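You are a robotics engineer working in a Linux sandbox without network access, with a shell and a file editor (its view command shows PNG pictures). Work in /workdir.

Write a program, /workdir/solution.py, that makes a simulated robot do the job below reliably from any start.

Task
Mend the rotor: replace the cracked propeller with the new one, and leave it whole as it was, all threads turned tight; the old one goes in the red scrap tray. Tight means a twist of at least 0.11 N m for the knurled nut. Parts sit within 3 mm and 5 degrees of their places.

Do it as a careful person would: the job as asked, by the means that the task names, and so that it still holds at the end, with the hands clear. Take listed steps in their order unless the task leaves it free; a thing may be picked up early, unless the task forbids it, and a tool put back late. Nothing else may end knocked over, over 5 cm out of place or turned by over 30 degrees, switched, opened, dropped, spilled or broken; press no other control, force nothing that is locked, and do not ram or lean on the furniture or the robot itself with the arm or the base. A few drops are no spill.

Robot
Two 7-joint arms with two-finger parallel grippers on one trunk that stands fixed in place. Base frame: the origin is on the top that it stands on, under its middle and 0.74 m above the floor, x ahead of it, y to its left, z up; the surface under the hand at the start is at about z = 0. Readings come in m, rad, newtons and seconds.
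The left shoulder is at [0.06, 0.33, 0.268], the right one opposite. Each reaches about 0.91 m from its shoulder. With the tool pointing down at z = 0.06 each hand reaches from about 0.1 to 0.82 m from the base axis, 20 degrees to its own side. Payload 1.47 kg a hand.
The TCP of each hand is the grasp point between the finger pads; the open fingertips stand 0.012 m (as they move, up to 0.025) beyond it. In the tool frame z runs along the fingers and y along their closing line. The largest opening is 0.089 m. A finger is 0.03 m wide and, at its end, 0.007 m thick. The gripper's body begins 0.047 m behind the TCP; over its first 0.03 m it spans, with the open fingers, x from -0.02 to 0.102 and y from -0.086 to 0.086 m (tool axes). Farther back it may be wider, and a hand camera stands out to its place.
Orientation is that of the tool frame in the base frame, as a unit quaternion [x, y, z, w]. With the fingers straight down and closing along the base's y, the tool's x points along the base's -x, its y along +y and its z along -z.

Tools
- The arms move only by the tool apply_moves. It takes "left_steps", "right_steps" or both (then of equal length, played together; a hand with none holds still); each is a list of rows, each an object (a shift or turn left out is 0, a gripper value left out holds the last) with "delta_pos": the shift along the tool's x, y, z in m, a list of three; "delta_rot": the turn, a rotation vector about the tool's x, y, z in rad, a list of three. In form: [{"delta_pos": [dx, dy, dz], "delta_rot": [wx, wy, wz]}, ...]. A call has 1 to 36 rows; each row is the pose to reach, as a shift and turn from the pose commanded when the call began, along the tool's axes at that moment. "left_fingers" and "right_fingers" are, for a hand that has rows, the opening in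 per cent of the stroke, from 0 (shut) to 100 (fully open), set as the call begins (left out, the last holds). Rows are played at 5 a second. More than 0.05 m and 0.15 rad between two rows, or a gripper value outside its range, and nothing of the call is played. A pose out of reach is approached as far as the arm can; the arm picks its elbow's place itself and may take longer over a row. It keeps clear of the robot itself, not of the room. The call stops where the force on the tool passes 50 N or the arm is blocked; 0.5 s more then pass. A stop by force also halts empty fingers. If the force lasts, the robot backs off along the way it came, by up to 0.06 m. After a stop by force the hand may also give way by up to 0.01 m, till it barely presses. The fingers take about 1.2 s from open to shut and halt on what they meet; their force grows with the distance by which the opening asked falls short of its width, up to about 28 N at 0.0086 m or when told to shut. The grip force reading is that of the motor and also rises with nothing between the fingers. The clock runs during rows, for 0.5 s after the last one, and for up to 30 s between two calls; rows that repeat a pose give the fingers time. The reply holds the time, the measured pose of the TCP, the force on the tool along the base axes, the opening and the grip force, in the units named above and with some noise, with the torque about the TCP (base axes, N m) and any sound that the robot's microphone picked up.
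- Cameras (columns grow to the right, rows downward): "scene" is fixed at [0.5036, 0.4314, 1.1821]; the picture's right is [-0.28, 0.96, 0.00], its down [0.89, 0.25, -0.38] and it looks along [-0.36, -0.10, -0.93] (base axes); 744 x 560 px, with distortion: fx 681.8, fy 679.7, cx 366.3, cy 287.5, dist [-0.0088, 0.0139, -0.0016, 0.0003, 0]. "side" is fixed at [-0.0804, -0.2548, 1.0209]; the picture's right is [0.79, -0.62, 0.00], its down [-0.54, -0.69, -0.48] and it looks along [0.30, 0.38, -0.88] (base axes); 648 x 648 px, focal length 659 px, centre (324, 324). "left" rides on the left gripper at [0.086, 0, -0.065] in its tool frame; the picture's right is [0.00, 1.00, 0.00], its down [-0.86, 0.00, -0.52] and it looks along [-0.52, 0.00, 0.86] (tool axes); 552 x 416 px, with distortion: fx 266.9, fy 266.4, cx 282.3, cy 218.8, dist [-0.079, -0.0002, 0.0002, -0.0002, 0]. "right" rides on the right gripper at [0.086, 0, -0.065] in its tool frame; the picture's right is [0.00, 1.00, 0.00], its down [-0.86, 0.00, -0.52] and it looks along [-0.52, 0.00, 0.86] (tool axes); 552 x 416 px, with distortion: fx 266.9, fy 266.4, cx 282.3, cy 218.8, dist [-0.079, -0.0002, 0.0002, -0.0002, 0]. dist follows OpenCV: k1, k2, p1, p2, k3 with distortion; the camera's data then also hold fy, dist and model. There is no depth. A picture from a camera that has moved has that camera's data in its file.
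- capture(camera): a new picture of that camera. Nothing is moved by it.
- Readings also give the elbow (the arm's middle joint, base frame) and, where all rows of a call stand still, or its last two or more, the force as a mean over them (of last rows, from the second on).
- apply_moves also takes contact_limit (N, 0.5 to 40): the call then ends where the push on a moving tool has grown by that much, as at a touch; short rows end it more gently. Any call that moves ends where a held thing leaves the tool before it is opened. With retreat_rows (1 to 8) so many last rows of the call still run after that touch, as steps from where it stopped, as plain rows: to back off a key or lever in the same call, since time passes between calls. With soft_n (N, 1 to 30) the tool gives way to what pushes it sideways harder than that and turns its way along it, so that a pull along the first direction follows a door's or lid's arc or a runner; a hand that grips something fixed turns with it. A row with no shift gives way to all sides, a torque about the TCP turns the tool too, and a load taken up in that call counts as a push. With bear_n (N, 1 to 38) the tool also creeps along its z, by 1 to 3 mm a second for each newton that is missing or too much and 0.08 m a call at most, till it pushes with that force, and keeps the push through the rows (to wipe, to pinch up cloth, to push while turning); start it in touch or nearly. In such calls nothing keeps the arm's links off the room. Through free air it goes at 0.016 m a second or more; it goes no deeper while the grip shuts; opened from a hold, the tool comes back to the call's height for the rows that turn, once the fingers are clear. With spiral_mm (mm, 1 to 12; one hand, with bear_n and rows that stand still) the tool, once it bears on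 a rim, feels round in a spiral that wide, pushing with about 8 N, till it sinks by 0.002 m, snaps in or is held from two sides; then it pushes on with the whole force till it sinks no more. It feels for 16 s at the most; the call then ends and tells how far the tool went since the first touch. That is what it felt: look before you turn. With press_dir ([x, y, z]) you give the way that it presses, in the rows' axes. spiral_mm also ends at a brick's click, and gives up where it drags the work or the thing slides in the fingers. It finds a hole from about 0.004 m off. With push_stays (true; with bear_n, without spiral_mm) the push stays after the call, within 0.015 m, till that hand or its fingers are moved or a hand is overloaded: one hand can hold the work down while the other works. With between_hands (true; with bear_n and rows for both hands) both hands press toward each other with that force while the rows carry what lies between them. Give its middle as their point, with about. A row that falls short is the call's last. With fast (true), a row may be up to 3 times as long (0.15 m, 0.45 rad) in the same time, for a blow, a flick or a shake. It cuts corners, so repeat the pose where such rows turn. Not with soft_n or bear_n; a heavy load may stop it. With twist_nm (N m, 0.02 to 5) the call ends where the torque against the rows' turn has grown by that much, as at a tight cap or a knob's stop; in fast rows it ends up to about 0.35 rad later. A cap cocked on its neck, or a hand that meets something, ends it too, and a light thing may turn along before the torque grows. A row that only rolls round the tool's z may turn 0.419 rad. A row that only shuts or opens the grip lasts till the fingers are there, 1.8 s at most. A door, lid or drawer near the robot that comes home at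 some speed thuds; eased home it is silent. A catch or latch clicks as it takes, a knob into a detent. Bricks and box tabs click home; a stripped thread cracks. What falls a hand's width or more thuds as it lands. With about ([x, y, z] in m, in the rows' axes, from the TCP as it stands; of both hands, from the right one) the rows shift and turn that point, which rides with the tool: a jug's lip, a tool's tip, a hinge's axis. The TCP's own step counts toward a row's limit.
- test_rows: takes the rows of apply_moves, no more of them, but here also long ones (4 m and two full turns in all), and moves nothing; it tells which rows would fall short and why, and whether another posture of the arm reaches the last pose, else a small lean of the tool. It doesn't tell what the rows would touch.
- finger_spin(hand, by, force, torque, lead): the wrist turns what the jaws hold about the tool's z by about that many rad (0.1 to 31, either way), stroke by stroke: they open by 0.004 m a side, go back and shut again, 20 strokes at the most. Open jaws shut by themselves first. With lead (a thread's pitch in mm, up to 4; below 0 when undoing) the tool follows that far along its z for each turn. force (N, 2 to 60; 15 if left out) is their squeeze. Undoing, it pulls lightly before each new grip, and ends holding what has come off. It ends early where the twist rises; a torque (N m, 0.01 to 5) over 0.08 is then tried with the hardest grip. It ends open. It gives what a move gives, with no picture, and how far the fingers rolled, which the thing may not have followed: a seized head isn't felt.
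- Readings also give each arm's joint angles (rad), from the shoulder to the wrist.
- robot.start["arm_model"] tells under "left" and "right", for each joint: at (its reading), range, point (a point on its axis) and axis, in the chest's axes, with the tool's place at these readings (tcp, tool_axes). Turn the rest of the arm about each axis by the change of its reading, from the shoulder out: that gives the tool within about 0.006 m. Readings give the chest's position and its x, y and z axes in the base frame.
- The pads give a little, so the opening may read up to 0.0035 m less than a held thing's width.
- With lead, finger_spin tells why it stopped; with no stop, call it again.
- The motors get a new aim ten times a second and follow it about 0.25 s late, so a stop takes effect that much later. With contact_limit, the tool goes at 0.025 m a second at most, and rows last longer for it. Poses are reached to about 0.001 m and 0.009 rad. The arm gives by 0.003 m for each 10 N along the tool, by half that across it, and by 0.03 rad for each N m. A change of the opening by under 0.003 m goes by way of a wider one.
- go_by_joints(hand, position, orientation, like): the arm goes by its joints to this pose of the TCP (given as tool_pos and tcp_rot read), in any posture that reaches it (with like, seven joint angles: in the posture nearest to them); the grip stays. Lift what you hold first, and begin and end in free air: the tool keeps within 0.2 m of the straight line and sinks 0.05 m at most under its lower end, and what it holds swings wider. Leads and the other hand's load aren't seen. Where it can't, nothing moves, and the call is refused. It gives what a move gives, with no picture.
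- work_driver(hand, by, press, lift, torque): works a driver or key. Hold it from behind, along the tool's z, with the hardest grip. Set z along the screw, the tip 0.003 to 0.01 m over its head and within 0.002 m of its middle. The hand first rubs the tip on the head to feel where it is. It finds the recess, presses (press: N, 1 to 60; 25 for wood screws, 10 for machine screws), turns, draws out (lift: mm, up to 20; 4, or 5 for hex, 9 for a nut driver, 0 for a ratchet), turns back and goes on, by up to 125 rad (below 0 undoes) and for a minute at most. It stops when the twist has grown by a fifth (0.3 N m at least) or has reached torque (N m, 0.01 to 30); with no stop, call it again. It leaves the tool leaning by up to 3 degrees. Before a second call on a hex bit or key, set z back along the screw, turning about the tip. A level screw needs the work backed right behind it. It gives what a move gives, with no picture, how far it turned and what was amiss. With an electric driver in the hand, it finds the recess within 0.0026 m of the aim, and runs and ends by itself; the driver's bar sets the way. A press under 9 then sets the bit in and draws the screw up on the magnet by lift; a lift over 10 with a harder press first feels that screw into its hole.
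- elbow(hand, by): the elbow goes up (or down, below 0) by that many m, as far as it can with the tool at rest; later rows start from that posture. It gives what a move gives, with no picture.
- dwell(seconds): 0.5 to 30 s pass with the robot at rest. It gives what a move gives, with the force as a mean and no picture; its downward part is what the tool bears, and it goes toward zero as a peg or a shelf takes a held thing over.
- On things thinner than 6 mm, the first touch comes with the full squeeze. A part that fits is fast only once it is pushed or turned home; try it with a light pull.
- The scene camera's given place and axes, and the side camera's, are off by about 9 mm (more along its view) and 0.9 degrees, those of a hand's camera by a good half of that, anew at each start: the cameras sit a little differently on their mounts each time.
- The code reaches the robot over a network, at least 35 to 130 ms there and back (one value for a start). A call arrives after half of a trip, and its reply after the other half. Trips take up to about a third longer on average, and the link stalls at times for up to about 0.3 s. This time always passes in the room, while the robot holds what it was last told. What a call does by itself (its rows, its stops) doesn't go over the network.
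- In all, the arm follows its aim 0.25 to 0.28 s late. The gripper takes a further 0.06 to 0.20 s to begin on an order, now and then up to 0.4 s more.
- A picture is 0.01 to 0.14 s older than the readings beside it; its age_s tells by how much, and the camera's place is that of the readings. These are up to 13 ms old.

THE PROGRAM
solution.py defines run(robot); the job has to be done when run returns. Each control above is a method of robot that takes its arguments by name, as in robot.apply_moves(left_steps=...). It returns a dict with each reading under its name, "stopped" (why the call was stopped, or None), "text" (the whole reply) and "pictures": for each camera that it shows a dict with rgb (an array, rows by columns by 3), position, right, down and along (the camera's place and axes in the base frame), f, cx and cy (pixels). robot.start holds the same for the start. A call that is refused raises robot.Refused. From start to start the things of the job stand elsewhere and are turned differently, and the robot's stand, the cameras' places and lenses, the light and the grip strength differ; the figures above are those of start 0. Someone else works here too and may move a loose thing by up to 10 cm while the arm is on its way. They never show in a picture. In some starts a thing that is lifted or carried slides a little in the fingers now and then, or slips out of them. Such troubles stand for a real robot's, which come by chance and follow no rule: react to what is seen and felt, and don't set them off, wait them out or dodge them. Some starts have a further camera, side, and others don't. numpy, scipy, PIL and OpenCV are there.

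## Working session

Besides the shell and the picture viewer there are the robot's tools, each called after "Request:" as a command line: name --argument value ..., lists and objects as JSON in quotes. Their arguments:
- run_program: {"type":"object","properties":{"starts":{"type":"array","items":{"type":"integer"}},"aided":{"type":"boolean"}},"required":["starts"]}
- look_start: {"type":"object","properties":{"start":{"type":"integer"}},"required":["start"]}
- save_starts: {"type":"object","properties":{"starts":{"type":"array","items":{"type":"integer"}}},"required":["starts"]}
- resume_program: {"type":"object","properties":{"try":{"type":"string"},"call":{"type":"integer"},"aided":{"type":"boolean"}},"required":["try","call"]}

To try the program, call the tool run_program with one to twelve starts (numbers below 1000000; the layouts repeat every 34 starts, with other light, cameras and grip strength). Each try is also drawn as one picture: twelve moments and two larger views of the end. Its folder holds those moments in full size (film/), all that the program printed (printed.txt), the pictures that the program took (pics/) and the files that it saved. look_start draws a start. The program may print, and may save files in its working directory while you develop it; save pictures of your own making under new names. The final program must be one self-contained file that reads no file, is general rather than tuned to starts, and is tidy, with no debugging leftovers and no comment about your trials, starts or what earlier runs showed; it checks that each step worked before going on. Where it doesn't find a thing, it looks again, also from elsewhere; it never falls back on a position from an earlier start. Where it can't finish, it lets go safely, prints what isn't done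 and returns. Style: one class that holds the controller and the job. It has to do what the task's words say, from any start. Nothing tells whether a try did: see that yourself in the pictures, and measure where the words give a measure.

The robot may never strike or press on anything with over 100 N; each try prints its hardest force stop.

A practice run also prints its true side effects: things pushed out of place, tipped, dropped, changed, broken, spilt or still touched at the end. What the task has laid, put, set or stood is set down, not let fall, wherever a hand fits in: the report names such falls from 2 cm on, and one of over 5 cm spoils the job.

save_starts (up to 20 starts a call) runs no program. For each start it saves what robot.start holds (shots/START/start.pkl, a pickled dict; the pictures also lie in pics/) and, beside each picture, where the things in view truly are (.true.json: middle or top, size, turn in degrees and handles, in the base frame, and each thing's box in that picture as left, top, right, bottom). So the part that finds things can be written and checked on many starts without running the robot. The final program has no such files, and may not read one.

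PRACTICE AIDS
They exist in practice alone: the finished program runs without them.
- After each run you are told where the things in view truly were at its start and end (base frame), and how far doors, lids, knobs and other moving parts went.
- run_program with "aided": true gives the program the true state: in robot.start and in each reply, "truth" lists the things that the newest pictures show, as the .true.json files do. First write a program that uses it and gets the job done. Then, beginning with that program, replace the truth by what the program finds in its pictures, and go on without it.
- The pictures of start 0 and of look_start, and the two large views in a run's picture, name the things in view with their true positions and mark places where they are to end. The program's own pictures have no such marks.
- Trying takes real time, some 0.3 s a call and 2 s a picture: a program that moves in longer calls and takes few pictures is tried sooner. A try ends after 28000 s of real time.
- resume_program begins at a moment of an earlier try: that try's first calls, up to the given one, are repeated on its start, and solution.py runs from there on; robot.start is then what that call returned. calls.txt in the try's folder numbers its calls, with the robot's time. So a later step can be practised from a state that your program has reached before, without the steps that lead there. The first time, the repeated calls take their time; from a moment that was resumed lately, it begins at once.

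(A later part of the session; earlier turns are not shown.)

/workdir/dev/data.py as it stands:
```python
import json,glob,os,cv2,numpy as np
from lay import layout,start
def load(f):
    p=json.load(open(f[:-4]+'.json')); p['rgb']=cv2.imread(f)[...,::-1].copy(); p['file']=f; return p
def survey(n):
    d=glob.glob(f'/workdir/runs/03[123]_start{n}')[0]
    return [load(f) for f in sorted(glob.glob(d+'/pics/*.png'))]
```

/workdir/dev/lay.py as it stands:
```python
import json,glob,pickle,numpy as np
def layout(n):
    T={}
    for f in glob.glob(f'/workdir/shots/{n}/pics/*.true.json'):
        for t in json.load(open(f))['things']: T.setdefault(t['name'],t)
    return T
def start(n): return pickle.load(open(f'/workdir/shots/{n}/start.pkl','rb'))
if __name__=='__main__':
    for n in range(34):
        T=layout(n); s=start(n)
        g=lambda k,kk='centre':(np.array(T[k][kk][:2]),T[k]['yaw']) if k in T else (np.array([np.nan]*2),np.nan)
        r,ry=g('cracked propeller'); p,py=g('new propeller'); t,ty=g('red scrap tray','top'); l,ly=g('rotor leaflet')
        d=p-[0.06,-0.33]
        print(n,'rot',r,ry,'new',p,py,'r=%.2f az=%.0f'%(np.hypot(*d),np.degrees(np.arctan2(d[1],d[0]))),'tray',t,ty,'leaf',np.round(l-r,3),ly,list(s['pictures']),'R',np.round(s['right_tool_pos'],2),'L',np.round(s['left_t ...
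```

View /tmp/a.png

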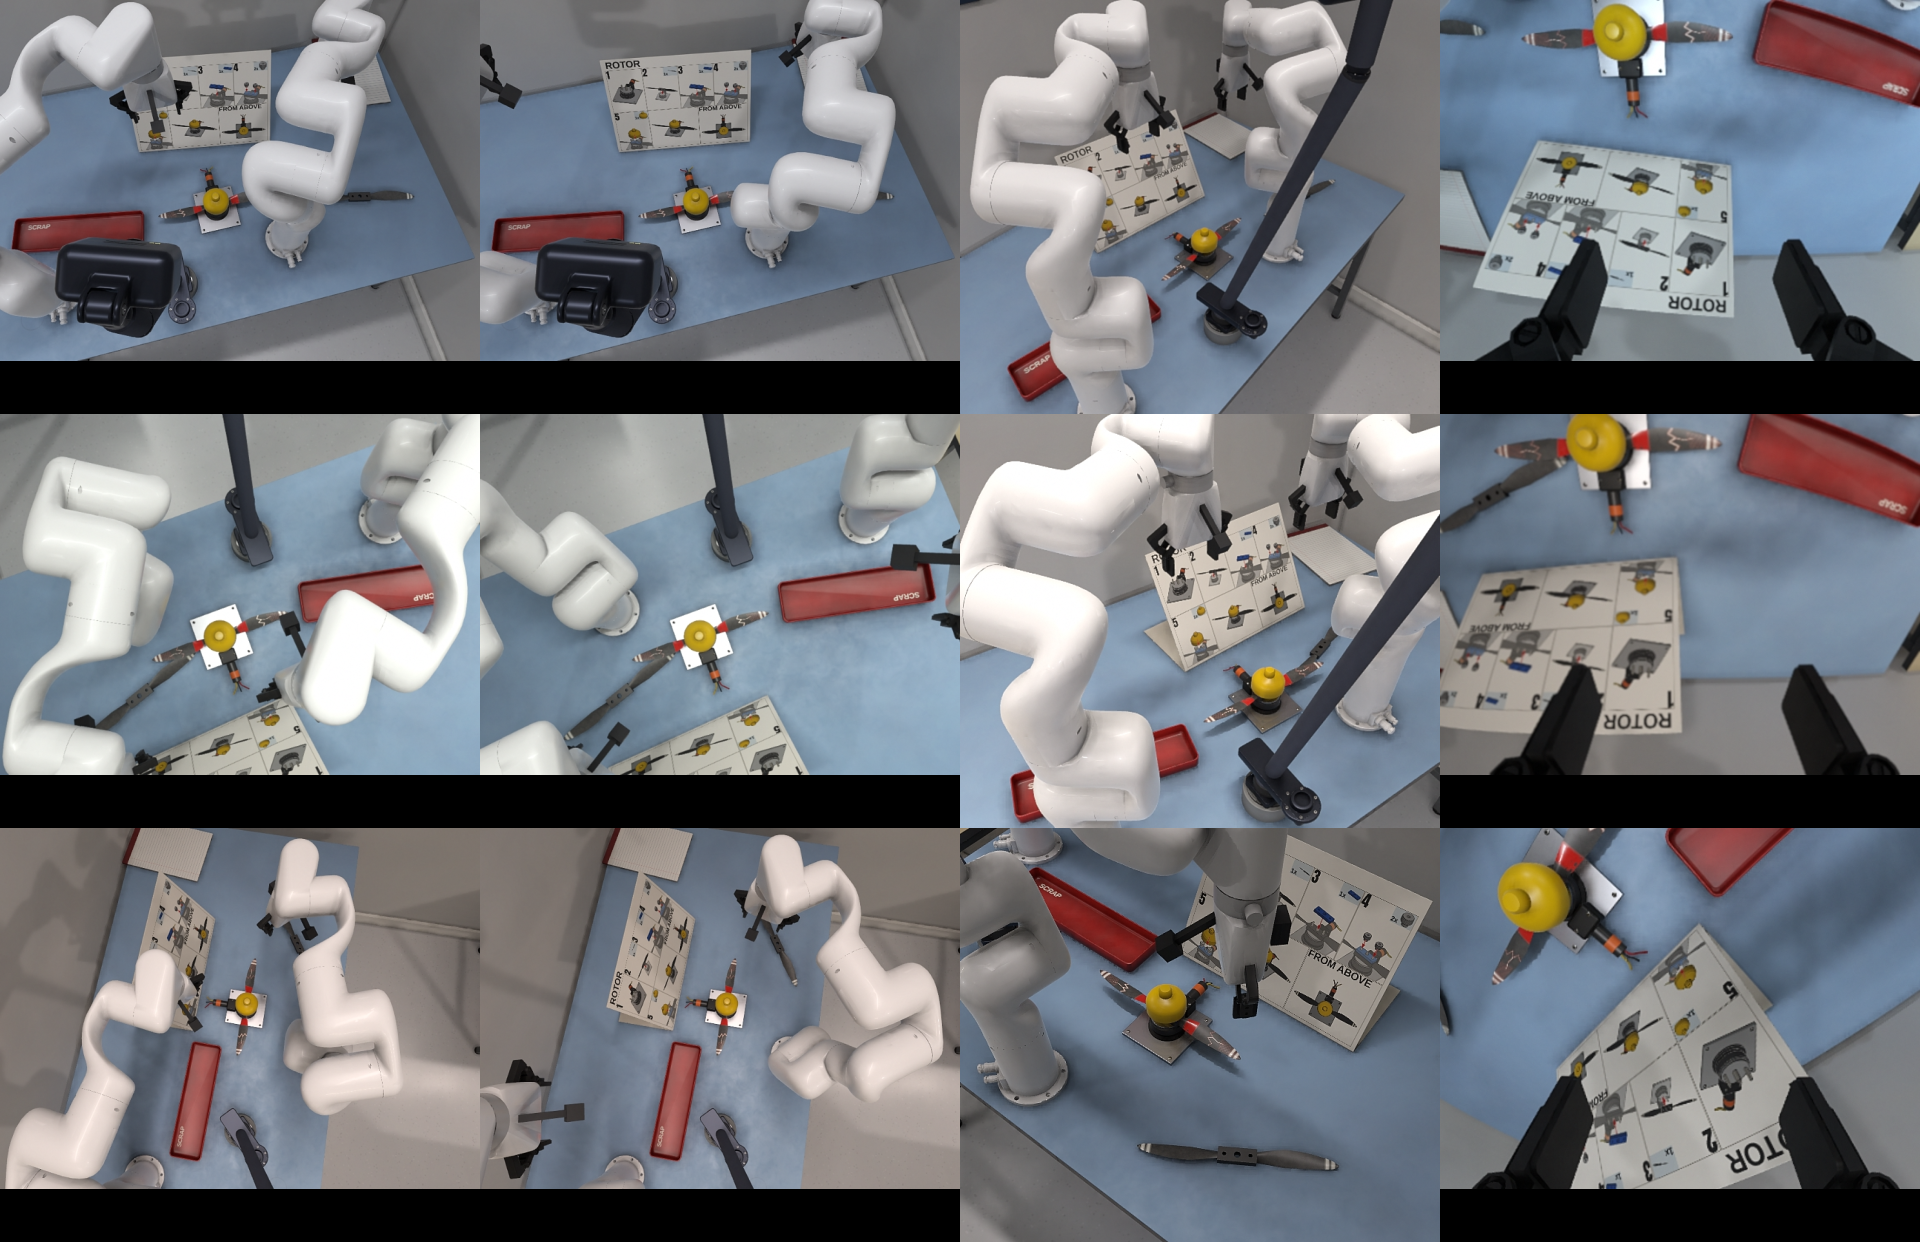

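```bash
mkdir -p /workdir/src; cd /workdir/src; cat > a_head.py <<'EOF'
"""Replace the cracked propeller of a rotor and lay the old one in the scrap tray.

A place is (x, y, yaw) in the base frame. The hands always point straight down, so a pose
is (x, y, z, heading), the heading being the way from the TCP to the hand's camera.
"""
from itertools import permutations, product
from types import SimpleNamespace as Record

import cv2
import numpy as np
from scipy.optimize import least_squares
from scipy.spatial.transform import Rotation

# grip: TCP height over the part's underside; span: its width between the fingers;
# gape: the opening that goes round it; turn: heading less yaw (None for a round part);
# seat: height of its underside on the rotor; waist: height of its outline's middle.
PROPELLER = Record(length=0.34, width=0.028, height=0.013, colour='slim', waist=0.007,
                   grip=0.0267, span=0.026, gape=0.044, turn=0.0, seat=0.042)
PLATE = Record(length=0.064, width=0.024, height=0.008, colour='blue', waist=0.004,
               grip=0.0217, span=0.064, gape=0.08, turn=np.pi / 2, seat=0.055)
NUT = Record(length=0.022, width=0.022, height=0.019, colour='slim', waist=0.011,
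             grip=0.033, span=0.022, gape=0.04, turn=None, seat=0.0635)
SPINNER = Record(length=0.074, width=0.074, height=0.055, colour='yellow', waist=0.012,
                 grip=0.066, span=0.024, gape=0.054, turn=None, seat=0.064)
TRAY = Record(length=0.37, width=0.1, height=0.03, colour='red', waist=0.015,
              turn=0.0, floor=0.004, wall=0.004)
NEW, OLD, NUTS = 'new propeller', 'cracked propeller', ('first nut', 'second nut')
PARTS = {NEW: PROPELLER, OLD: PROPELLER, 'plate': PLATE, NUTS[0]: NUT, NUTS[1]: NUT,
         'spinner': SPINNER, 'tray': TRAY}

STUD_OFFSET, STUD_TOP, PIN_TOP = 0.022, 0.0703, 0.0745
CABLE = (0.29, 0.036, 0.045)                             # length, width, height, across the blades
ROTOR_SHAPE = ((0.12, 0.12, 0.02), (0.34, 0.036, 0.056), (0.07, 0.05, 0.09))
NUT_GRIP = 0.102                                         # TCP height that clears the centre pin
TIGHT = 0.16                                             # N m, well over the 0.11 asked for

STROKE = 0.089                                           # widest opening
LOW, HIGH, TALL = 0.17, 0.32, 0.27                       # travel heights; height of clutter
MAP_MIDDLE, MAP_REACH, MAP_CELL = np.array([0.3, 0.0]), 1.0, 0.005
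PARKED = (0.5, -0.6, -1.6, 1.5, 0.0, 1.3, 0.0)           # joints: leaning away behind the bench
UPRIGHT = (0.5, -0.2, 0.0, 2.9, 0.0, 2.9, 0.0)           # joints: straight up over its own base
TRIES = 8


def unit(angle):
    return np.stack([np.cos(angle), np.sin(angle)], axis=-1)


def bearing(vector):
    return np.arctan2(vector[..., 1], vector[..., 0])


def wrap(angle, period=2 * np.pi):
    return (angle + period / 2) % period - period / 2


def distance(a, b):
    return np.linalg.norm(np.asarray(a)[..., :2] - np.asarray(b)[..., :2], axis=-1)


def shifted(place, along, across=0.0):
    """The place moved along and across its own yaw."""
    return np.array([*(place[:2] + along * unit(place[2]) + across * unit(place[2] + np.pi / 2)),
                     place[2]])


def within(points, place, length, width):
    """Which points lie in the rectangle at the place."""
    offset = points - place[:2]
    return ((np.abs(offset @ unit(place[2])) <= length / 2)
            & (np.abs(offset @ unit(place[2] + np.pi / 2)) <= width / 2))


def grid(middle, reach, cell):
    """Points of a square grid, indexed by x and then by y."""
    steps = np.arange(-round(reach / cell), round(reach / cell) + 1) * cell
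    return np.stack(np.meshgrid(middle[0] + steps, middle[1] + steps, indexing='ij'), axis=-1)


def disc(radius, cell):
    return (distance(grid((0, 0), radius, cell), (0, 0)) <= radius + cell / 4).astype(np.uint8)


def pointing_down(heading):
    cos, sin = unit(heading)
    return np.array([[cos, sin, 0], [sin, -cos, 0], [0, 0, -1.0]])


EOF
cat > b_vision.py <<'EOF'
class RotorRepair:
    """Sees, moves one arm at a time and does the job."""

    def __init__(self, robot):
        self.robot = robot
        self.state = robot.start
        self.base = {hand: np.array(robot.start['arm_model'][hand]['point'][0][:2])
                     for hand in ('left', 'right')}
        self.aim = {hand: self.measured(hand) for hand in self.base}    # commanded TCP frames
        self.mount = {}                                  # corrections of the hand cameras
        self.home = {}                                   # joints to come back to from a rest
        self.hand = self.fitter = self.helper = self.inner = None
        self.rotor = None                                # its place; the yaw runs along the studs
        self.front = None                                # heading from the robot across the blades
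        self.places = {}                                 # what lies on the bench, by name
        self.rotor_grips = {}                            # the pose in which each part came off
        self.load = None                                 # name of what the hand holds
        self.cells = grid(MAP_MIDDLE, MAP_REACH, MAP_CELL)
        self.empty = {z: np.zeros(self.cells.shape[:2], bool) for z in (0.0, 0.06, 0.12)}

    # Pictures

    def look(self, camera=None):
        camera = camera or self.hand
        return self.develop(camera, self.robot.capture(camera=camera)['pictures'][camera])

    @staticmethod
    def develop(camera, picture):
        """Split a picture into colour layers, taking the blue bench as the reference colour."""
        red, green, blue = cv2.split(np.log(cv2.GaussianBlur(
            picture['rgb'].astype(np.float32), (0, 0), 0.7) + 6))
        cool, lime, light = blue - red, green - (red + blue) / 2, (red + green + blue) / 3
        samples = np.stack([cool, lime, light], axis=-1)[::3, ::3][light[::3, ::3] > np.log(50)]
        bench = [np.percentile(samples[:, 0], 88)]
        for _ in range(5):
            bench = np.median(samples[np.abs(samples[:, 0] - bench[0]) < 0.1], axis=0)
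        cool, lime, light = cool - bench[0], lime - bench[1], light - bench[2]
        layers = {'light': light,
                  'solid': np.clip(np.abs(cool) / 0.14 - 0.5, 0, 1),
                  'yellow': (cool < -1.1) & (lime > -0.2 * cool),
                  'red': (cool < -0.75) & (lime < 0.2 * cool),
                  'blue': cool > 0.4,
                  'bench': (np.abs(cool) < 0.12) & (np.abs(lime) < 0.06) & (light > -0.9)}
        return Record(camera=camera, position=np.array(picture['position']),
                      axes=np.array([picture['right'], picture['down'], picture['along']]),
                      focal=np.array([picture['f'], picture.get('fy', picture['f'])]),
                      centre=np.array([picture['cx'], picture['cy']]),
                      lens=picture.get('dist', np.zeros(5)),
                      layers={name: layer.astype(np.float32) for name, layer in layers.items()})

    def project(self, view, points, z, mount=None):
        """Pixels of the points (x, y) at height z; what is out of sight lands off the picture."""
        mount = self.mount.get(view.camera, np.zeros(6)) if mount is None else mount
        points = np.concatenate([points, np.full_like(points[..., :1], z)], axis=-1)
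        rays = ((points - view.position) @ view.axes.T - mount[:3]) \
            @ Rotation.from_rotvec(mount[3:]).as_matrix()
        x, y = np.moveaxis(rays[..., :2] / np.maximum(rays[..., 2:], 1e-3), -1, 0)
        k1, k2, p1, p2, k3 = view.lens
        square = x * x + y * y
        gain = 1 + square * (k1 + square * (k2 + square * k3))
        bent = np.stack([x * gain + 2 * p1 * x * y + p2 * (square + 2 * x * x),
                         y * gain + 2 * p2 * x * y + p1 * (square + 2 * y * y)], axis=-1)
        return np.where(square[..., None] < 2.6, bent * view.focal + view.centre, -99)

    def from_above(self, view, layer, points, z, unseen=0.0):
        """A layer as it looks on a grid of points at height z."""
        pixels = self.project(view, points, z).astype(np.float32)
        return cv2.remap(view.layers[layer], pixels, None, cv2.INTER_LINEAR, borderValue=unseen)

    def spot(self, view, name, middle=MAP_MIDDLE, reach=MAP_REACH):
        """The likeliest place of a thing on the bench, and a score of up to 1 for it."""
        part = PARTS[name]
        cell = min(part.width / 7, 0.005)
        points = grid(middle, reach + part.length / 2, cell)
        solid, yellow, red, blue = (self.from_above(view, layer, points, part.waist, layer == 'solid')
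                                    for layer in ('solid', 'yellow', 'red', 'blue'))
        slim = cv2.morphologyEx(solid, cv2.MORPH_TOPHAT, disc(0.025, cell)) * (1 - yellow) * (1 - blue)
        colour = {'slim': slim, 'yellow': yellow, 'red': red, 'blue': blue}[part.colour]
        around = red if part is TRAY else solid
        allowed = distance(points, middle) < reach
        for other in NUTS:
            if part is NUT and other != name and other in self.places:
                allowed &= distance(points, self.places[other]) > 0.015
        patch = grid((0, 0), part.length / 2 + 0.04, cell)
        best = (-1.0, None)
        for yaw in [0.0] if part.turn is None else np.arange(0, np.pi, max(0.017 / part.length, 0.05)):
            body, gap, rim = (within(patch, np.array([0, 0, yaw]), part.length + more, part.width + more)
                              for more in (-0.3 * part.width, 0.016, 0.044))
            rim &= ~gap
            score = (cv2.filter2D(colour, -1, body / body.sum())
                     - 0.7 * cv2.filter2D(around, -1, rim / rim.sum()))
            if part is PROPELLER:
                score *= (cv2.filter2D(red, -1, body / body.sum()) > 0.05) == (name == OLD)
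            peak = np.unravel_index(np.argmax(score * allowed), score.shape)
            if score[peak] * allowed[peak] > best[0]:
                best = (float(score[peak] * allowed[peak]), np.array([*points[peak], yaw]))
        return best

    def outline(self, view, part, guess, floor):
        """The exact place of a coloured part near the guess, if all of it shows."""
        cell = min(part.length / 160, 0.001)
        points = grid(guess, part.length / 2 + 0.04, cell)
        mask = self.from_above(view, part.colour, points, floor + part.waist) > 0.5
        mask = (mask & within(points, guess, part.length + 0.07, part.width + 0.05)).astype(np.uint8)
        cv2.fillPoly(mask, cv2.findContours(mask, cv2.RETR_EXTERNAL, cv2.CHAIN_APPROX_SIMPLE)[0], 1)
        kept = min(part.width / 3, 0.022) if part is not TRAY else 0.005
        mask = cv2.morphologyEx(mask, cv2.MORPH_OPEN, disc(kept, cell) if part is SPINNER else disc(0.003, cell))
        if not mask.any():
            return None
        inside = points[mask > 0]
        middle, sides, angle = cv2.minAreaRect((inside - guess[:2]).astype(np.float32))
        if not (0.9 * part.length < max(sides) < 1.1 * part.length + 0.025
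                and 0.8 * part.width < min(sides) < 1.1 * part.width + 0.03):
            return None
        if part.turn is None:
            return np.array([*inside.mean(axis=0), guess[2]])
        yaw = np.radians(angle) + (sides[0] < sides[1]) * np.pi / 2
        return np.array([*(guess[:2] + middle), guess[2] + wrap(yaw - guess[2], np.pi)])

    def holes(self, view, middle, reach, z):
        """Small dark holes in a face at height z, as (depth of shade, point), darkest first."""
        cell = 0.0004
        points = grid(middle, reach + 0.01, cell)
        light = cv2.GaussianBlur(self.from_above(view, 'light', points, z), (0, 0), 0.0008 / cell)
        ring = disc(0.008, cell) & (distance(grid((0, 0), 0.008, cell), (0, 0)) > 0.007)
        shade = (cv2.erode(light, ring) - light) * (distance(points, middle) < reach + 0.004)
        found = []
        while shade.max() > 0.15 and len(found) < 12:
            peak = np.unravel_index(np.argmax(shade), shade.shape)
            near = distance(points, points[peak]) < 0.007
            found.append((float(shade[peak]), points[near & (shade > 0.4 * shade[peak])].mean(axis=0)))
            shade[near] = 0
        return found

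    def hole_pair(self, view, guess, z, slack):
        """The two holes a stud spacing apart that lie near the guess, in order along its yaw."""
        holes = self.holes(view, guess, STUD_OFFSET + slack, z)
        pairs = [(min(a[0], b[0]), np.array([a[1], b[1]])) for a, b in permutations(holes, 2)
                 if abs(distance(a[1], b[1]) - 2 * STUD_OFFSET) < 0.007
                 and abs(wrap(bearing(b[1] - a[1]) - guess[2])) < 0.25]
        return max(pairs, key=lambda pair: pair[0])[1] if pairs else None

    def measure(self, view, name, guess, floor=0.0, slack=0.02):
        """The exact place of a part whose underside is at that floor, or None."""
        part = PARTS[name]
        if part is PROPELLER:
            pair = self.hole_pair(view, guess, floor + part.height, slack)
            if pair is None:
                return None
            return np.array([*pair.mean(axis=0), guess[2] + wrap(bearing(pair[1] - pair[0]) - guess[2])])
        if part is NUT:
            holes = self.holes(view, guess, slack, floor + part.height)
            return np.array([*holes[0][1], guess[2]]) if holes and holes[0][0] > 0.3 else None
        return self.outline(view, part, guess, floor)

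    def spot_rotor(self, view):
        """The rotor by its yellow spinner and the red bands on the cracked blades, and a score."""
        z = SPINNER.seat + SPINNER.waist
        dome, cell = disc(SPINNER.length / 2 - 0.003, MAP_CELL), 0.002
        yellow = self.from_above(view, 'yellow', self.cells, z)
        score = cv2.filter2D(yellow, -1, dome / dome.sum()) - cv2.blur(yellow, (41, 41))
        peak = np.unravel_index(np.argmax(score), score.shape)
        points = grid(self.cells[peak], 0.09, cell)
        bands = points[(self.from_above(view, 'red', points, PROPELLER.seat + 0.008) > 0.5)
                       & (distance(points, self.cells[peak]) < 0.085)]
        if len(bands) < 20:
            return 0.0, None
        spread = np.exp(2j * bearing(bands - self.cells[peak])).mean()
        return float(score[peak]), np.array([*self.cells[peak], np.angle(spread) / 2])

    def calibrate(self, sightings, guess, z, offsets, noise):
        """Fit the hand camera's mount and a thing's place to views of marks along its yaw."""
        pixels = [self.project(view, marks, z) for view, marks in sightings]

        def misses(values):
            marks = np.array([shifted(values[6:], offset)[:2] for offset in offsets])
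            return np.ravel([(self.project(view, marks, z, values[:6]) - seen) / noise
                             for (view, _), seen in zip(sightings, pixels)])

        fit = least_squares(lambda values: np.concatenate(
            [misses(values), values[:3] / 0.005, values[3:6] / 0.008, values[8:] - guess[2]]),
            np.concatenate([np.zeros(6), guess]), x_scale=0.01)
        if np.abs(misses(fit.x)).max() > 5:
            return None
        self.mount[self.hand] = fit.x[:6]
        return fit.x[6:]

EOF
cat > ../dev/t1.py <<'EOF'
import sys,time,types
from data import *; from sheet import *
src=open('../src/a_head.py').read()+open('../src/b_vision.py').read()+"    def measured(self,h): return None\n"
exec(src)
np.set_printoptions(precision=1,suppress=True,linewidth=200)
def err(p,t,key='centre'):
    return np.array([*((p[:2]-t[key][:2])*1000),np.degrees(wrap(p[2]-np.radians(t['yaw']),np.pi))]) if p is not None else None
if __name__=='__main__':
  for n in range(int(sys.argv[1]),int(sys.argv[2])):
    j=RotorRepair(types.SimpleNamespace(start=start(n))); T=layout(n)
    P=survey(n); V=[j.develop(os.path.basename(p['file'])[4:-4],p) for p in P]
    t=time.time(); out=[]
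    R=[j.spot_rotor(v) for v in V[2:4]+V[4:5]]
    print(n,'rot',[(round(s,2),err(p,T['cracked propeller'])) for s,p in R])
    for name,tn,key in((NEW,'new propeller','centre'),('tray','red scrap tray','top')):
        S=[j.spot(v,name) for v in V[:11]]
        E=[err(p,T[tn],key) for s,p in S]
        ok=[e is not None and np.hypot(*e[:2])<45 and abs(e[2])<8 for e in E]
        k=int(np.argmax([s for s,p in S]))
        print('   ',name,'best',k,round(S[k][0],2),E[k],'good',np.round([s*10 for (s,p),o in zip(S,ok) if o]),'bad',np.sort(np.round([s*10 for (s,p),o in zip(S,ok) if not o]))[::-1][:3],'%.1fs'%(time.time()-t))
EOF
cd ../dev; python3 t1.py 0 17 > /tmp/o1 & cd /workdir/dev; python3 t1.py 17 34 > /tmp/o2; wait; cat /tmp/o1 /tmp/o2 | sed 's/array//g'
```

```text
Still running in the background as job /tmp/bash_jobs.1000/3419557c826d (pid 4414).
```

```bash
cat /tmp/o1 /tmp/o2 | sed 's/array//g' | head -30; ps aux | grep t1.py | head
```

```text
agent     4446  0.0  0.0   4320  2624 ?        S    23:22   0:00 grep t1.py
```

```bash
kill -- -$(cat /tmp/bash_jobs.1000/3419557c826d/pid); cd /workdir/src; python3 - <<'EOF'
s=open('b_vision.py').read()
a=s.index("    def spot(self, view, name"); b=s.index("    def outline(")
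s=s[:a]+'''    def spot(self, view, name, middle, reach):
        """A score of up to 1 for the likeliest place of a thing on the bench, and that place."""
        part = PARTS[name]
        cell = min(part.width / 6, 0.005)
        points = grid(middle, reach + part.length / 2, cell)
        solid, yellow, red, blue = (self.from_above(view, layer, points, part.waist, layer == 'solid')
                                    for layer in ('solid', 'yellow', 'red', 'blue'))
        slim = cv2.morphologyEx(solid, cv2.MORPH_TOPHAT, disc(0.025, cell)) * (1 - yellow) * (1 - blue)
        for other in NUTS:
            if part is NUT and other != name and other in self.places:
                slim *= distance(points, self.places[other]) > 0.02
        layers = cv2.merge([{'slim': slim, 'yellow': yellow, 'red': red, 'blue': blue}[part.colour],
                            red if part is TRAY else solid, red])
        boxes = [(round((part.width + more) / cell) | 1, round((part.length + more) / cell) | 1)
                 for more in (-0.3 * part.width, 0.016, 0.044)]
        areas, half = np.prod(boxes, axis=1), len(points) // 2
        best = (0.0, None)
        for yaw in [0.0] if part.turn is None else np.arange(0, np.pi, 0.017 / part.length):
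            turned = cv2.warpAffine(layers, cv2.getRotationMatrix2D((half, half), -np.degrees(yaw), 1),
                                    points.shape[:2])
            body, gap, rim = (cv2.boxFilter(turned, -1, box, normalize=False) for box in boxes)
            score = body[..., 0] / areas[0] - 0.7 * (rim - gap)[..., 1] / (areas[2] - areas[1])
            if part is PROPELLER:
                score *= (body[..., 2] > 0.05 * areas[0]) == (name == OLD)
            peak = np.unravel_index(np.argmax(score), score.shape)
            if score[peak] > best[0]:
                best = (float(score[peak]),
                        shifted(np.array([*middle[:2], yaw]), *(cell * (np.array(peak) - half))))
        return best

'''+s[b:]
open('b_vision.py','w').write(s)
EOF
cd ../dev; sed -i 's/j.spot(v,name) for v in V\[:11\]/j.spot(v,name,np.array(T["cracked propeller"]["centre"]),0.6) for v in V[1:11]/' t1.py; timeout 100 python3 -u t1.py 0 2 | sed 's/array//g'
```

```text
0 rot [(0.88, ([5. , 5. , 1.3])), (0.86, ([  0. , -10. ,  -0.3])), (0.89, ([0. , 5. , 1.4]))]
    new propeller best 5 0.88 [-0.1 -4.8  0.7] good [8. 7. 8. 9. 8. 5.] bad [7. 6. 0.] 3.4s
    tray best 3 0.96 [-10.1   3.2   2.8] good [ 9.  7. 10. 10.] bad [8. 6. 2.] 6.4s
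1 rot [(0.84, ([ 15. , -15. ,   1.7])), (0.82, ([ 5. , 10. ,  0.7])), (0.83, ([ 15. , -15. ,   1.7]))]
    new propeller best 1 0.88 [ 18.9 -14.    1.6] good [9. 9. 9. 9. 9.] bad [5. 5. 4.] 3.1s
    tray best 8 0.91 [ 17.8 -20.2  -3.7] good [7. 9. 9. 9. 9.] bad [3. 2. 2.] 5.2s
```

```bash
cd /workdir/dev; (timeout 400 python3 -u t1.py 0 17 > /tmp/o1 &  timeout 400 python3 -u t1.py 17 34 > /tmp/o2; wait); cat /tmp/o1 /tmp/o2 | sed 's/array//g; s/  */ /g; s/new propeller/np/; s/ [0-9.]*s$//' | paste - - - | cut -c1-260
```

```text
0 rot [(0.88, ([5. , 5. , 1.3])), (0.86, ([ 0. , -10. , -0.3])), (0.89, ([0. , 5. , 1.4]))]	 np best 5 0.88 [-0.1 -4.8 0.7] good [8. 7. 8. 9. 8. 5.] bad [7. 6. 0.]	 tray best 3 0.96 [-10.1 3.2 2.8] good [ 9. 7. 10. 10.] bad [8. 6. 2.]
1 rot [(0.84, ([ 15. , -15. , 1.7])), (0.82, ([ 5. , 10. , 0.7])), (0.83, ([ 15. , -15. , 1.7]))]	 np best 1 0.88 [ 18.9 -14. 1.6] good [9. 9. 9. 9. 9.] bad [5. 5. 4.]	 tray best 8 0.91 [ 17.8 -20.2 -3.7] good [7. 9. 9. 9. 9.] bad [3. 2. 2.]
2 rot [(0.89, ([10. , 30. , -1.2])), (0.85, ([-10. , -10. , 1.8])), (0.89, ([ 5., 30., 0.]))]	 np best 6 0.89 [-4.9 -7. 1.9] good [9. 9. 9. 9. 9. 9. 9.] bad [5. 3. 1.]	 tray best 3 0.95 [10.4 47.6 -1.3] good [9. 9.] bad [9. 9. 8.]
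3 rot [(0.89, ([-25. , -10. , -0.8])), (0.81, ([0., 0., 3.])), (0.89, ([-25. , -10. , 0.1]))]	 np best 5 0.88 [-4.8 1.6 -0.2] good [9. 9. 9. 9. 7. 9. 8.] bad [3. 0. 0.]	 tray best 2 0.97 [6.2 1.8 0.1] good [ 6. 10. 9. 9. 9. 9.] bad [2. 2. 2.]
4 rot [(0.86, ([-5. , 10. , 1.7])), (0.83, ([5. , 5. , 2.3])), (0.86, ([-5. , 10. , 1.6]))]	 np best 5 0.87 [0.3 3.9 0.9] good [8. 8. 9. 9. 8.] bad [5. 4. 4.]	 tray best 7 0.96 [-6.4 -1.1 0.6] good [ 7. 9. 8. 10. 8.] bad [7. 4. 2.]
5 rot [(0.86, ([-20. , 0. , 1.3])), (0.82, ([ 15., -10., 3.])), (0.85, ([-25. , 0. , 1.2]))]	 np best 5 0.89 [-2.1 6.3 -0.6] good [8. 9. 8. 9. 8. 8. 9.] bad [6. 0. 0.]	 tray best 7 0.84 [14.7 38.7 7.5] good [4. 8. 8. 8.] bad [6. 6. 5.]
6 rot [(0.85, ([20. , -5. , 1.4])), (0.82, ([0. , 0. , 0.5])), (0.82, ([20. , -5. , 1.6]))]	 np best 5 0.87 [-2.6 1.2 -0.2] good [8. 6. 8. 9. 9. 8.] bad [5. 5. 1.]	 tray best 2 0.94 [ -2.1 -10.1 -1.1] good [8. 9. 9. 9. 9.] bad [7. 4. 2.]
7 rot [(0.89, ([-5. , 25. , 1.9])), (0.83, ([10. , 0. , 2.7])), (0.89, ([-5. , 25. , 1.8]))]	 np best 7 0.85 [ 6.5 -16.3 2.2] good [8. 8. 8.] bad [6. 5. 5.]	 tray best 3 0.94 [ 7.2 37.3 3.2] good [9. 9. 9. 9.] bad [6. 3. 2.]
8 rot [(0.83, ([-15. , -10. , 1.8])), (0.85, ([ -5. , -10. , 0.5])), (0.82, ([-15. , -10. , 1.7]))]	 np best 2 0.87 [-8.6 -3.3 0.7] good [8. 9. 8. 9. 9. 9. 8. 8.] bad [2. 2.]	 tray best 2 0.96 [ 4.2 -2.5 2. ] good [10. 8. 9. 9.] bad [6. 6. 4.]
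9 rot [(0.87, ([ -5., -19., 1.])), (0.82, ([-15. , 1. , 1.9])), (0.87, ([ -5. , -19. , 0.9]))]	 np best 6 0.89 [-1.3 7.6 -0.8] good [8. 9. 9. 9. 8.] bad [7. 6. 6.]	 tray best 5 0.95 [14.1 4.5 0.3] good [8. 9. 8. 9. 8.] bad [6. 3. 2.]
10 rot [(0.86, ([ 5. , 20. , 0.4])), (0.82, ([0., 5., 2.])), (0.83, ([ 5. , 20. , 0.3]))]	 np best 7 0.85 [3.8 5.5 1. ] good [7. 8. 8. 9. 8. 8.] bad [2. 2. 1.]	 tray best 2 0.97 [-1.5 -6.9 0.1] good [ 5. 10. 9. 9. 9.] bad [4. 2. 2.]
11 rot [(0.88, ([-10. , -10. , 1.6])), (0.85, ([-10. , 0. , 0.8])), (0.86, ([-10. , -10. , 1.6]))]	 np best 5 0.89 [-2.7 2.2 0.9] good [9. 7. 7. 9. 9. 9. 6.] bad [3. 2. 2.]	 tray best 2 0.97 [-1.9 -9.1 0.4] good [ 7. 10. 9. 4. 9.] bad [6. 2. 2.]
12 rot [(0.88, ([-10. , 15. , 1.6])), (0.8, ([-10. , -10. , 4.6])), (0.88, ([-10. , 15. , 1.6]))]	 np best 9 0.86 [2.3 6.9 0.2] good [8. 8. 9. 8. 8. 9.] bad [8. 6. 1.]	 tray best 8 0.93 [-8.2 9.1 -0.6] good [9. 9.] bad [7. 6. 5.]
13 rot [(0.84, ([ 5. , 10. , 0.6])), (0.86, ([ 5. , -10. , 3.1])), (0.83, ([ 5. , 10. , 0.6]))]	 np best 7 0.87 [-0.2 2.8 0. ] good [8. 8. 8. 9. 9. 9. 8. 8.] bad [2. 2.]	 tray best 2 0.97 [11.4 -2.3 -0.6] good [ 7. 10. 9. 8. 9.] bad [6. 6. 2.]
14 rot [(0.89, ([5. , 0. , 0.6])), (0.84, ([10. , 0. , 1.9])), (0.88, ([5. , 0. , 0.7]))]	 np best 0 0.89 [3.8 1.1 1.2] good [9. 9. 9. 9. 9. 9. 9.] bad [4. 3. 2.]	 tray best 3 0.97 [ 7. 3.6 -1. ] good [ 5. 7. 10. 9. 10.] bad [8. 5. 2.]
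15 rot [(0.86, ([ -5. , -10. , 1.9])), (0.84, ([0., 5., 0.])), (0.85, ([ -5., -15., 2.]))]	 np best 2 0.87 [-4.2 3.6 -1.3] good [7. 9. 7. 8. 9. 8. 8.] bad [4. 4. 2.]	 tray best 7 0.95 [ 0.7 -4.5 1.4] good [ 9. 9. 10. 9.] bad [6. 3. 2.]
16 rot [(0.85, ([15. , -5. , 0.7])), (0.81, ([ 0. , -10. , 4.8])), (0.89, ([10. , -5. , 0.6]))]	 np best 6 0.84 [ 3.7 -0. -0.2] good [8. 8. 8. 8. 8.] bad [5. 4. 3.]	 tray best 7 0.99 [ -3.7 -33.5 2.4] good [ 8. 9. 9. 10. 9.] bad [7. 3. 2.]
17 rot [(0.89, ([-5. , 0. , -3.7])), (0.81, ([10., 0., 3.])), (0.88, ([-5. , 0. , 0.8]))]	 np best 5 0.83 [ 8.1 -0.2 1.1] good [8. 8. 8. 8. 8. 7.] bad [6. 4. 1.]	 tray best 7 0.98 [-8.4 -9.4 2.5] good [10. 10. 10.] bad [5. 5. 3.]
18 rot [(0.85, ([ 5. , 10. , 1.4])), (0.83, ([-5. , -5. , 4.2])), (0.83, ([5. , 5. , 1.5]))]	 np best 2 0.9 [-1.3 0.6 0.7] good [9. 8. 8. 9. 6.] bad [5. 5. 5.]	 tray best 7 0.98 [ 4.7 -14.1 -0.1] good [ 6. 5. 8. 10. 8.] bad [4. 2. 2.]
19 rot [(0.85, ([30. , 0. , 1.3])), (0.81, ([ 5. , 10. , -1.7])), (0.88, ([25., 0., 1.]))]	 np best 3 0.85 [32.2 -8.7 1. ] good [9. 8. 8. 9. 8.] bad [7. 5. 5.]	 tray best 2 0.95 [14.9 6.2 1.6] good [ 9. 10. 9. 8. 9.] bad [5. 2. 1.]
20 rot [(0.88, ([-15. , 10. , 0.7])), (0.84, ([-10. , 10. , 0.7])), (0.88, ([-15. , 10. , 0.6]))]	 np best 5 0.87 [-2.7 -3.5 0.6] good [8. 8. 9. 9. 8. 8. 8.] bad [5. 4. 1.]	 tray best 8 0.93 [-22.3 17.8 2.6] good [7. 7. 9. 8. 9.] bad [7. 3. 2.]
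21 rot [(0.88, ([-5. , 5. , 1.3])), (0.81, ([-5. , 0. , 3.2])), (0.88, ([-5. , 5. , 1.4]))]	 np best 7 0.89 [-6.7 6.1 0.9] good [6. 9. 6. 8. 9. 9. 8.] bad [6. 4. 4.]	 tray best 8 0.92 [-17.4 8.3 2.5] good [9. 9. 9. 9.] bad [6. 3. 2.]
22 rot [(0.87, ([ 5. , 10. , 1.1])), (0.82, ([10. , -5. , 1.3])), (0.87, ([ 5. , 10. , 1.2]))]	 np best 5 0.88 [ 5.3 -4.5 0.7] good [9. 3. 9. 9. 8. 7. 9.] bad [7. 1. 1.]	 tray best 2 0.95 [14.7 -8. 0.5] good [5. 9. 8. 8. 8.] bad [6. 2. 2.]
23 rot [(0.83, ([ 0. , -10. , 1.4])), (0.79, ([10. , 10. , 9.1])), (0.84, ([ 0. , -10. , 1.6]))]	 np best 5 0.85 [ 2.4 -1.8 2.4] good [8. 8. 7. 8. 5. 9. 8. 8.] bad [5. 5.]	 tray best 3 0.9 [ 4.8 -2.5 -1. ] good [9. 8. 9. 6. 9.] bad [6. 3. 2.]
24 rot [(0.87, ([10. , 5. , 0.4])), (0.81, ([ 5. , 15. , 0.1])), (0.85, ([10. , 5. , 0.7]))]	 np best 5 0.87 [-3.1 3.3 0.8] good [6. 9. 9. 8. 7.] bad [7. 7. 6.]	 tray best 2 0.93 [5.8 8.2 1.7] good [6. 9. 9. 8. 9.] bad [6. 3. 2.]
25 rot [(0.86, ([-5. , 20. , 0.4])), (0.84, ([ 0. , -15. , 0.1])), (0.85, ([-5. , 20. , 0.4]))]	 np best 3 0.88 [-10. 23. -1.] good [9. 9. 9. 9. 9. 9. 9. 8.] bad [2. 2.]	 tray best 1 0.93 [ 6.3 31.5 -3.3] good [9. 9. 7. 9.] bad [7. 7. 5.]
26 rot [(0.89, ([10. , 0. , 0.6])), (0.82, ([ -5. , -10. , -0.5])), (0.89, ([10. , 0. , 0.6]))]	 np best 6 0.84 [4. 1.6 0.9] good [8. 7. 8. 8. 8. 8.] bad [3. 2. 2.]	 tray best 2 0.98 [ -4.8 -10.4 2.4] good [10. 9. 9. 9.] bad [5. 3. 2.]
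27 rot [(0.84, ([ 5. , 10. , 0.6])), (0.83, ([-5. , 0. , -0.3])), (0.84, ([ 5. , 10. , 0.6]))]	 np best 6 0.81 [ 11.6 -10.4 -0.1] good [5. 4. 5. 8. 8. 8. 7. 5.] bad [7. 6.]	 tray best 3 0.89 [16.7 5.6 -1.7] good [6. 9. 8. 9.] bad [6. 3. 2.]
28 rot [(0.9, ([10., -5., -1.])), (0.83, ([-5. , -5. , -0.6])), (0.89, ([10. , -5. , 1.6]))]	 np best 5 0.89 [-12.9 -0.1 -0.3] good [9. 8. 9. 9. 8. 9.] bad [3. 3. 0.]	 tray best 2 0.98 [-4.4 -6. 1.8] good [10. 10. 8. 10.] bad [7. 3. 3.]
29 rot [(0.87, ([-10. , 5. , 2.4])), (0.8, ([ 5., -10., -2.])), (0.87, ([-10. , 5. , 2.2]))]	 np best 4 0.83 [-8.3 5. 0.5] good [8. 7. 8. 8. 8. 8. 8. 8.] bad [5. 4.]	 tray best 2 0.95 [ 11.2 -13.6 0.8] good [10. 7. 9. 7.] bad [7. 5. 4.]
30 rot [(0.88, ([10. , 10. , 1.1])), (0.82, ([-10. , 0. , 6.9])), (0.88, ([10. , 10. , 0.9]))]	 np best 7 0.89 [-1.8 12.8 0.8] good [6. 8. 6. 9. 9. 9. 8.] bad [6. 6. 5.]	 tray best 3 0.97 [8.5 8.4 1.2] good [ 9. 10. 6. 10.] bad [6. 6. 2.]
31 rot [(0.84, ([5. , 0. , 1.3])), (0.8, ([-10. , 10. , 3.6])), (0.82, ([5. , 0. , 1.2]))]	 np best 4 0.73 [7.8 4.6 1.3] good [6. 6. 6. 7. 6. 6. 6. 6. 5.] bad [4.]	 tray best 7 0.97 [-11.4 8.7 2.5] good [ 7. 10. 9. 10. 9.] bad [7. 4. 2.]
32 rot [(0.73, ([-10. , 10. , 1.5])), (0.83, ([ 0. , 5. , -1.2])), (0.84, ([-15. , 10. , 1.2]))]	 np best 6 0.84 [ 3.2 -0.5 1.9] good [6. 8. 8. 8.] bad [7. 7. 7.]	 tray best 2 0.95 [ 8.9 -6.2 -1. ] good [8. 9. 8. 9. 8.] bad [5. 2. 1.]
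33 rot [(0.77, ([0., 0., 1.])), (0.84, ([-5., 0., 4.])), (0.87, ([-5. , 0. , 0.7]))]	 np best 4 0.85 [ 3.6 17.3 1.7] good [8. 8. 8. 8. 8. 8. 8. 8. 8.] bad [7.]	 tray best 7 0.98 [ -4.4 -11.4 0.1] good [10. 9. 10. 9.] bad [6. 4. 4.]
```

```bash
cd /workdir/dev; cat > t2.py <<'EOF'
from t1 import *
D=[]
for n in range(0,34):
    j=RotorRepair(types.SimpleNamespace(start=start(n))); T=layout(n); j.hand='right'
    P=survey(n)[10:15]; V=[j.develop('right',p) for p in P]
    c=np.array(T['cracked propeller']['centre'][:2]); line=[]
    for w in (0.008,0.012,0.016,0.02):
        SPINNER.waist=w; j.mount={}
        s,g=j.spot_rotor(V[0])
        M=[j.outline(v,SPINNER,g,SPINNER.seat) for v in V]
        S=[(v,m[None,:2]) for v,m in zip(V,M) if m is not None]
        r=j.calibrate(S,g,SPINNER.seat+w,[0],1.0)
        if r is None: line.append(None); continue
        E=np.array([j.outline(v,SPINNER,r,SPINNER.seat)[:2]-c for v,_ in S])
        D.append((w,*j.mount['right'],*(r[:2]-c),np.abs(E).max(),len(S)))
        line.append(((r[:2]-c)*1000,round(np.abs(E).max()*1000,1)))
    if n<4 or any(l is None for l in line): print(n,len(S),line)
D=np.array(D); np.set_printoptions(precision=2)
for w in np.unique(D[:,0]):
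    d=D[D[:,0]==w]; print(w,len(d),'mean',d[:,1:].mean(0)*1000,'sd',d[:,1:].std(0)*1000)
EOF
timeout 500 python3 -u t2.py
```

```text
0 5 [(array([0.9, 1.7]), np.float64(2.1)), (array([0.9, 1.6]), np.float64(2.0)), (array([0.9, 1.7]), np.float64(2.0)), (array([0.8, 1.7]), np.float64(2.0))]
1 5 [(array([-0.2,  1.4]), np.float64(2.2)), (array([-0.3,  1.4]), np.float64(2.2)), (array([-0.3,  1.5]), np.float64(2.3)), (array([-0.3,  1.5]), np.float64(2.2))]
2 5 [(array([0. , 1.3]), np.float64(1.7)), (array([0. , 1.3]), np.float64(1.7)), (array([-0. ,  1.2]), np.float64(1.7)), (array([-0. ,  1.2]), np.float64(1.9))]
3 5 [(array([-0. ,  1.2]), np.float64(2.3)), (array([-0. ,  1.3]), np.float64(2.5)), (array([-0.1,  1.3]), np.float64(2.4)), (array([-0.1,  1.2]), np.float64(2.4))]
0.008 34 mean [  -0.24   -4.35    2.55   -1.83   -1.81   -1.03   -0.08    1.17    1.93 5000.  ] sd [2.33 2.43 3.33 4.72 2.72 1.56 0.76 0.92 0.69 0.  ]
0.012 34 mean [  -0.23   -2.17    1.01   -0.71   -1.86   -1.07   -0.09    1.17    1.91 5000.  ] sd [2.31 2.41 3.34 4.66 2.75 1.57 0.76 0.93 0.71 0.  ]
0.016 34 mean [  -0.21    0.04   -0.56    0.45   -2.     -1.16   -0.12    1.2     1.88 5000.  ] sd [2.28 2.36 3.36 4.65 2.68 1.56 0.78 0.94 0.72 0.  ]
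0.02 34 mean [  -0.2     2.21   -2.16    1.65   -2.03   -1.18   -0.12    1.17    1.88 5000.  ] sd [2.26 2.37 3.42 4.66 2.8  1.61 0.76 0.95 0.72 0.  ]
```

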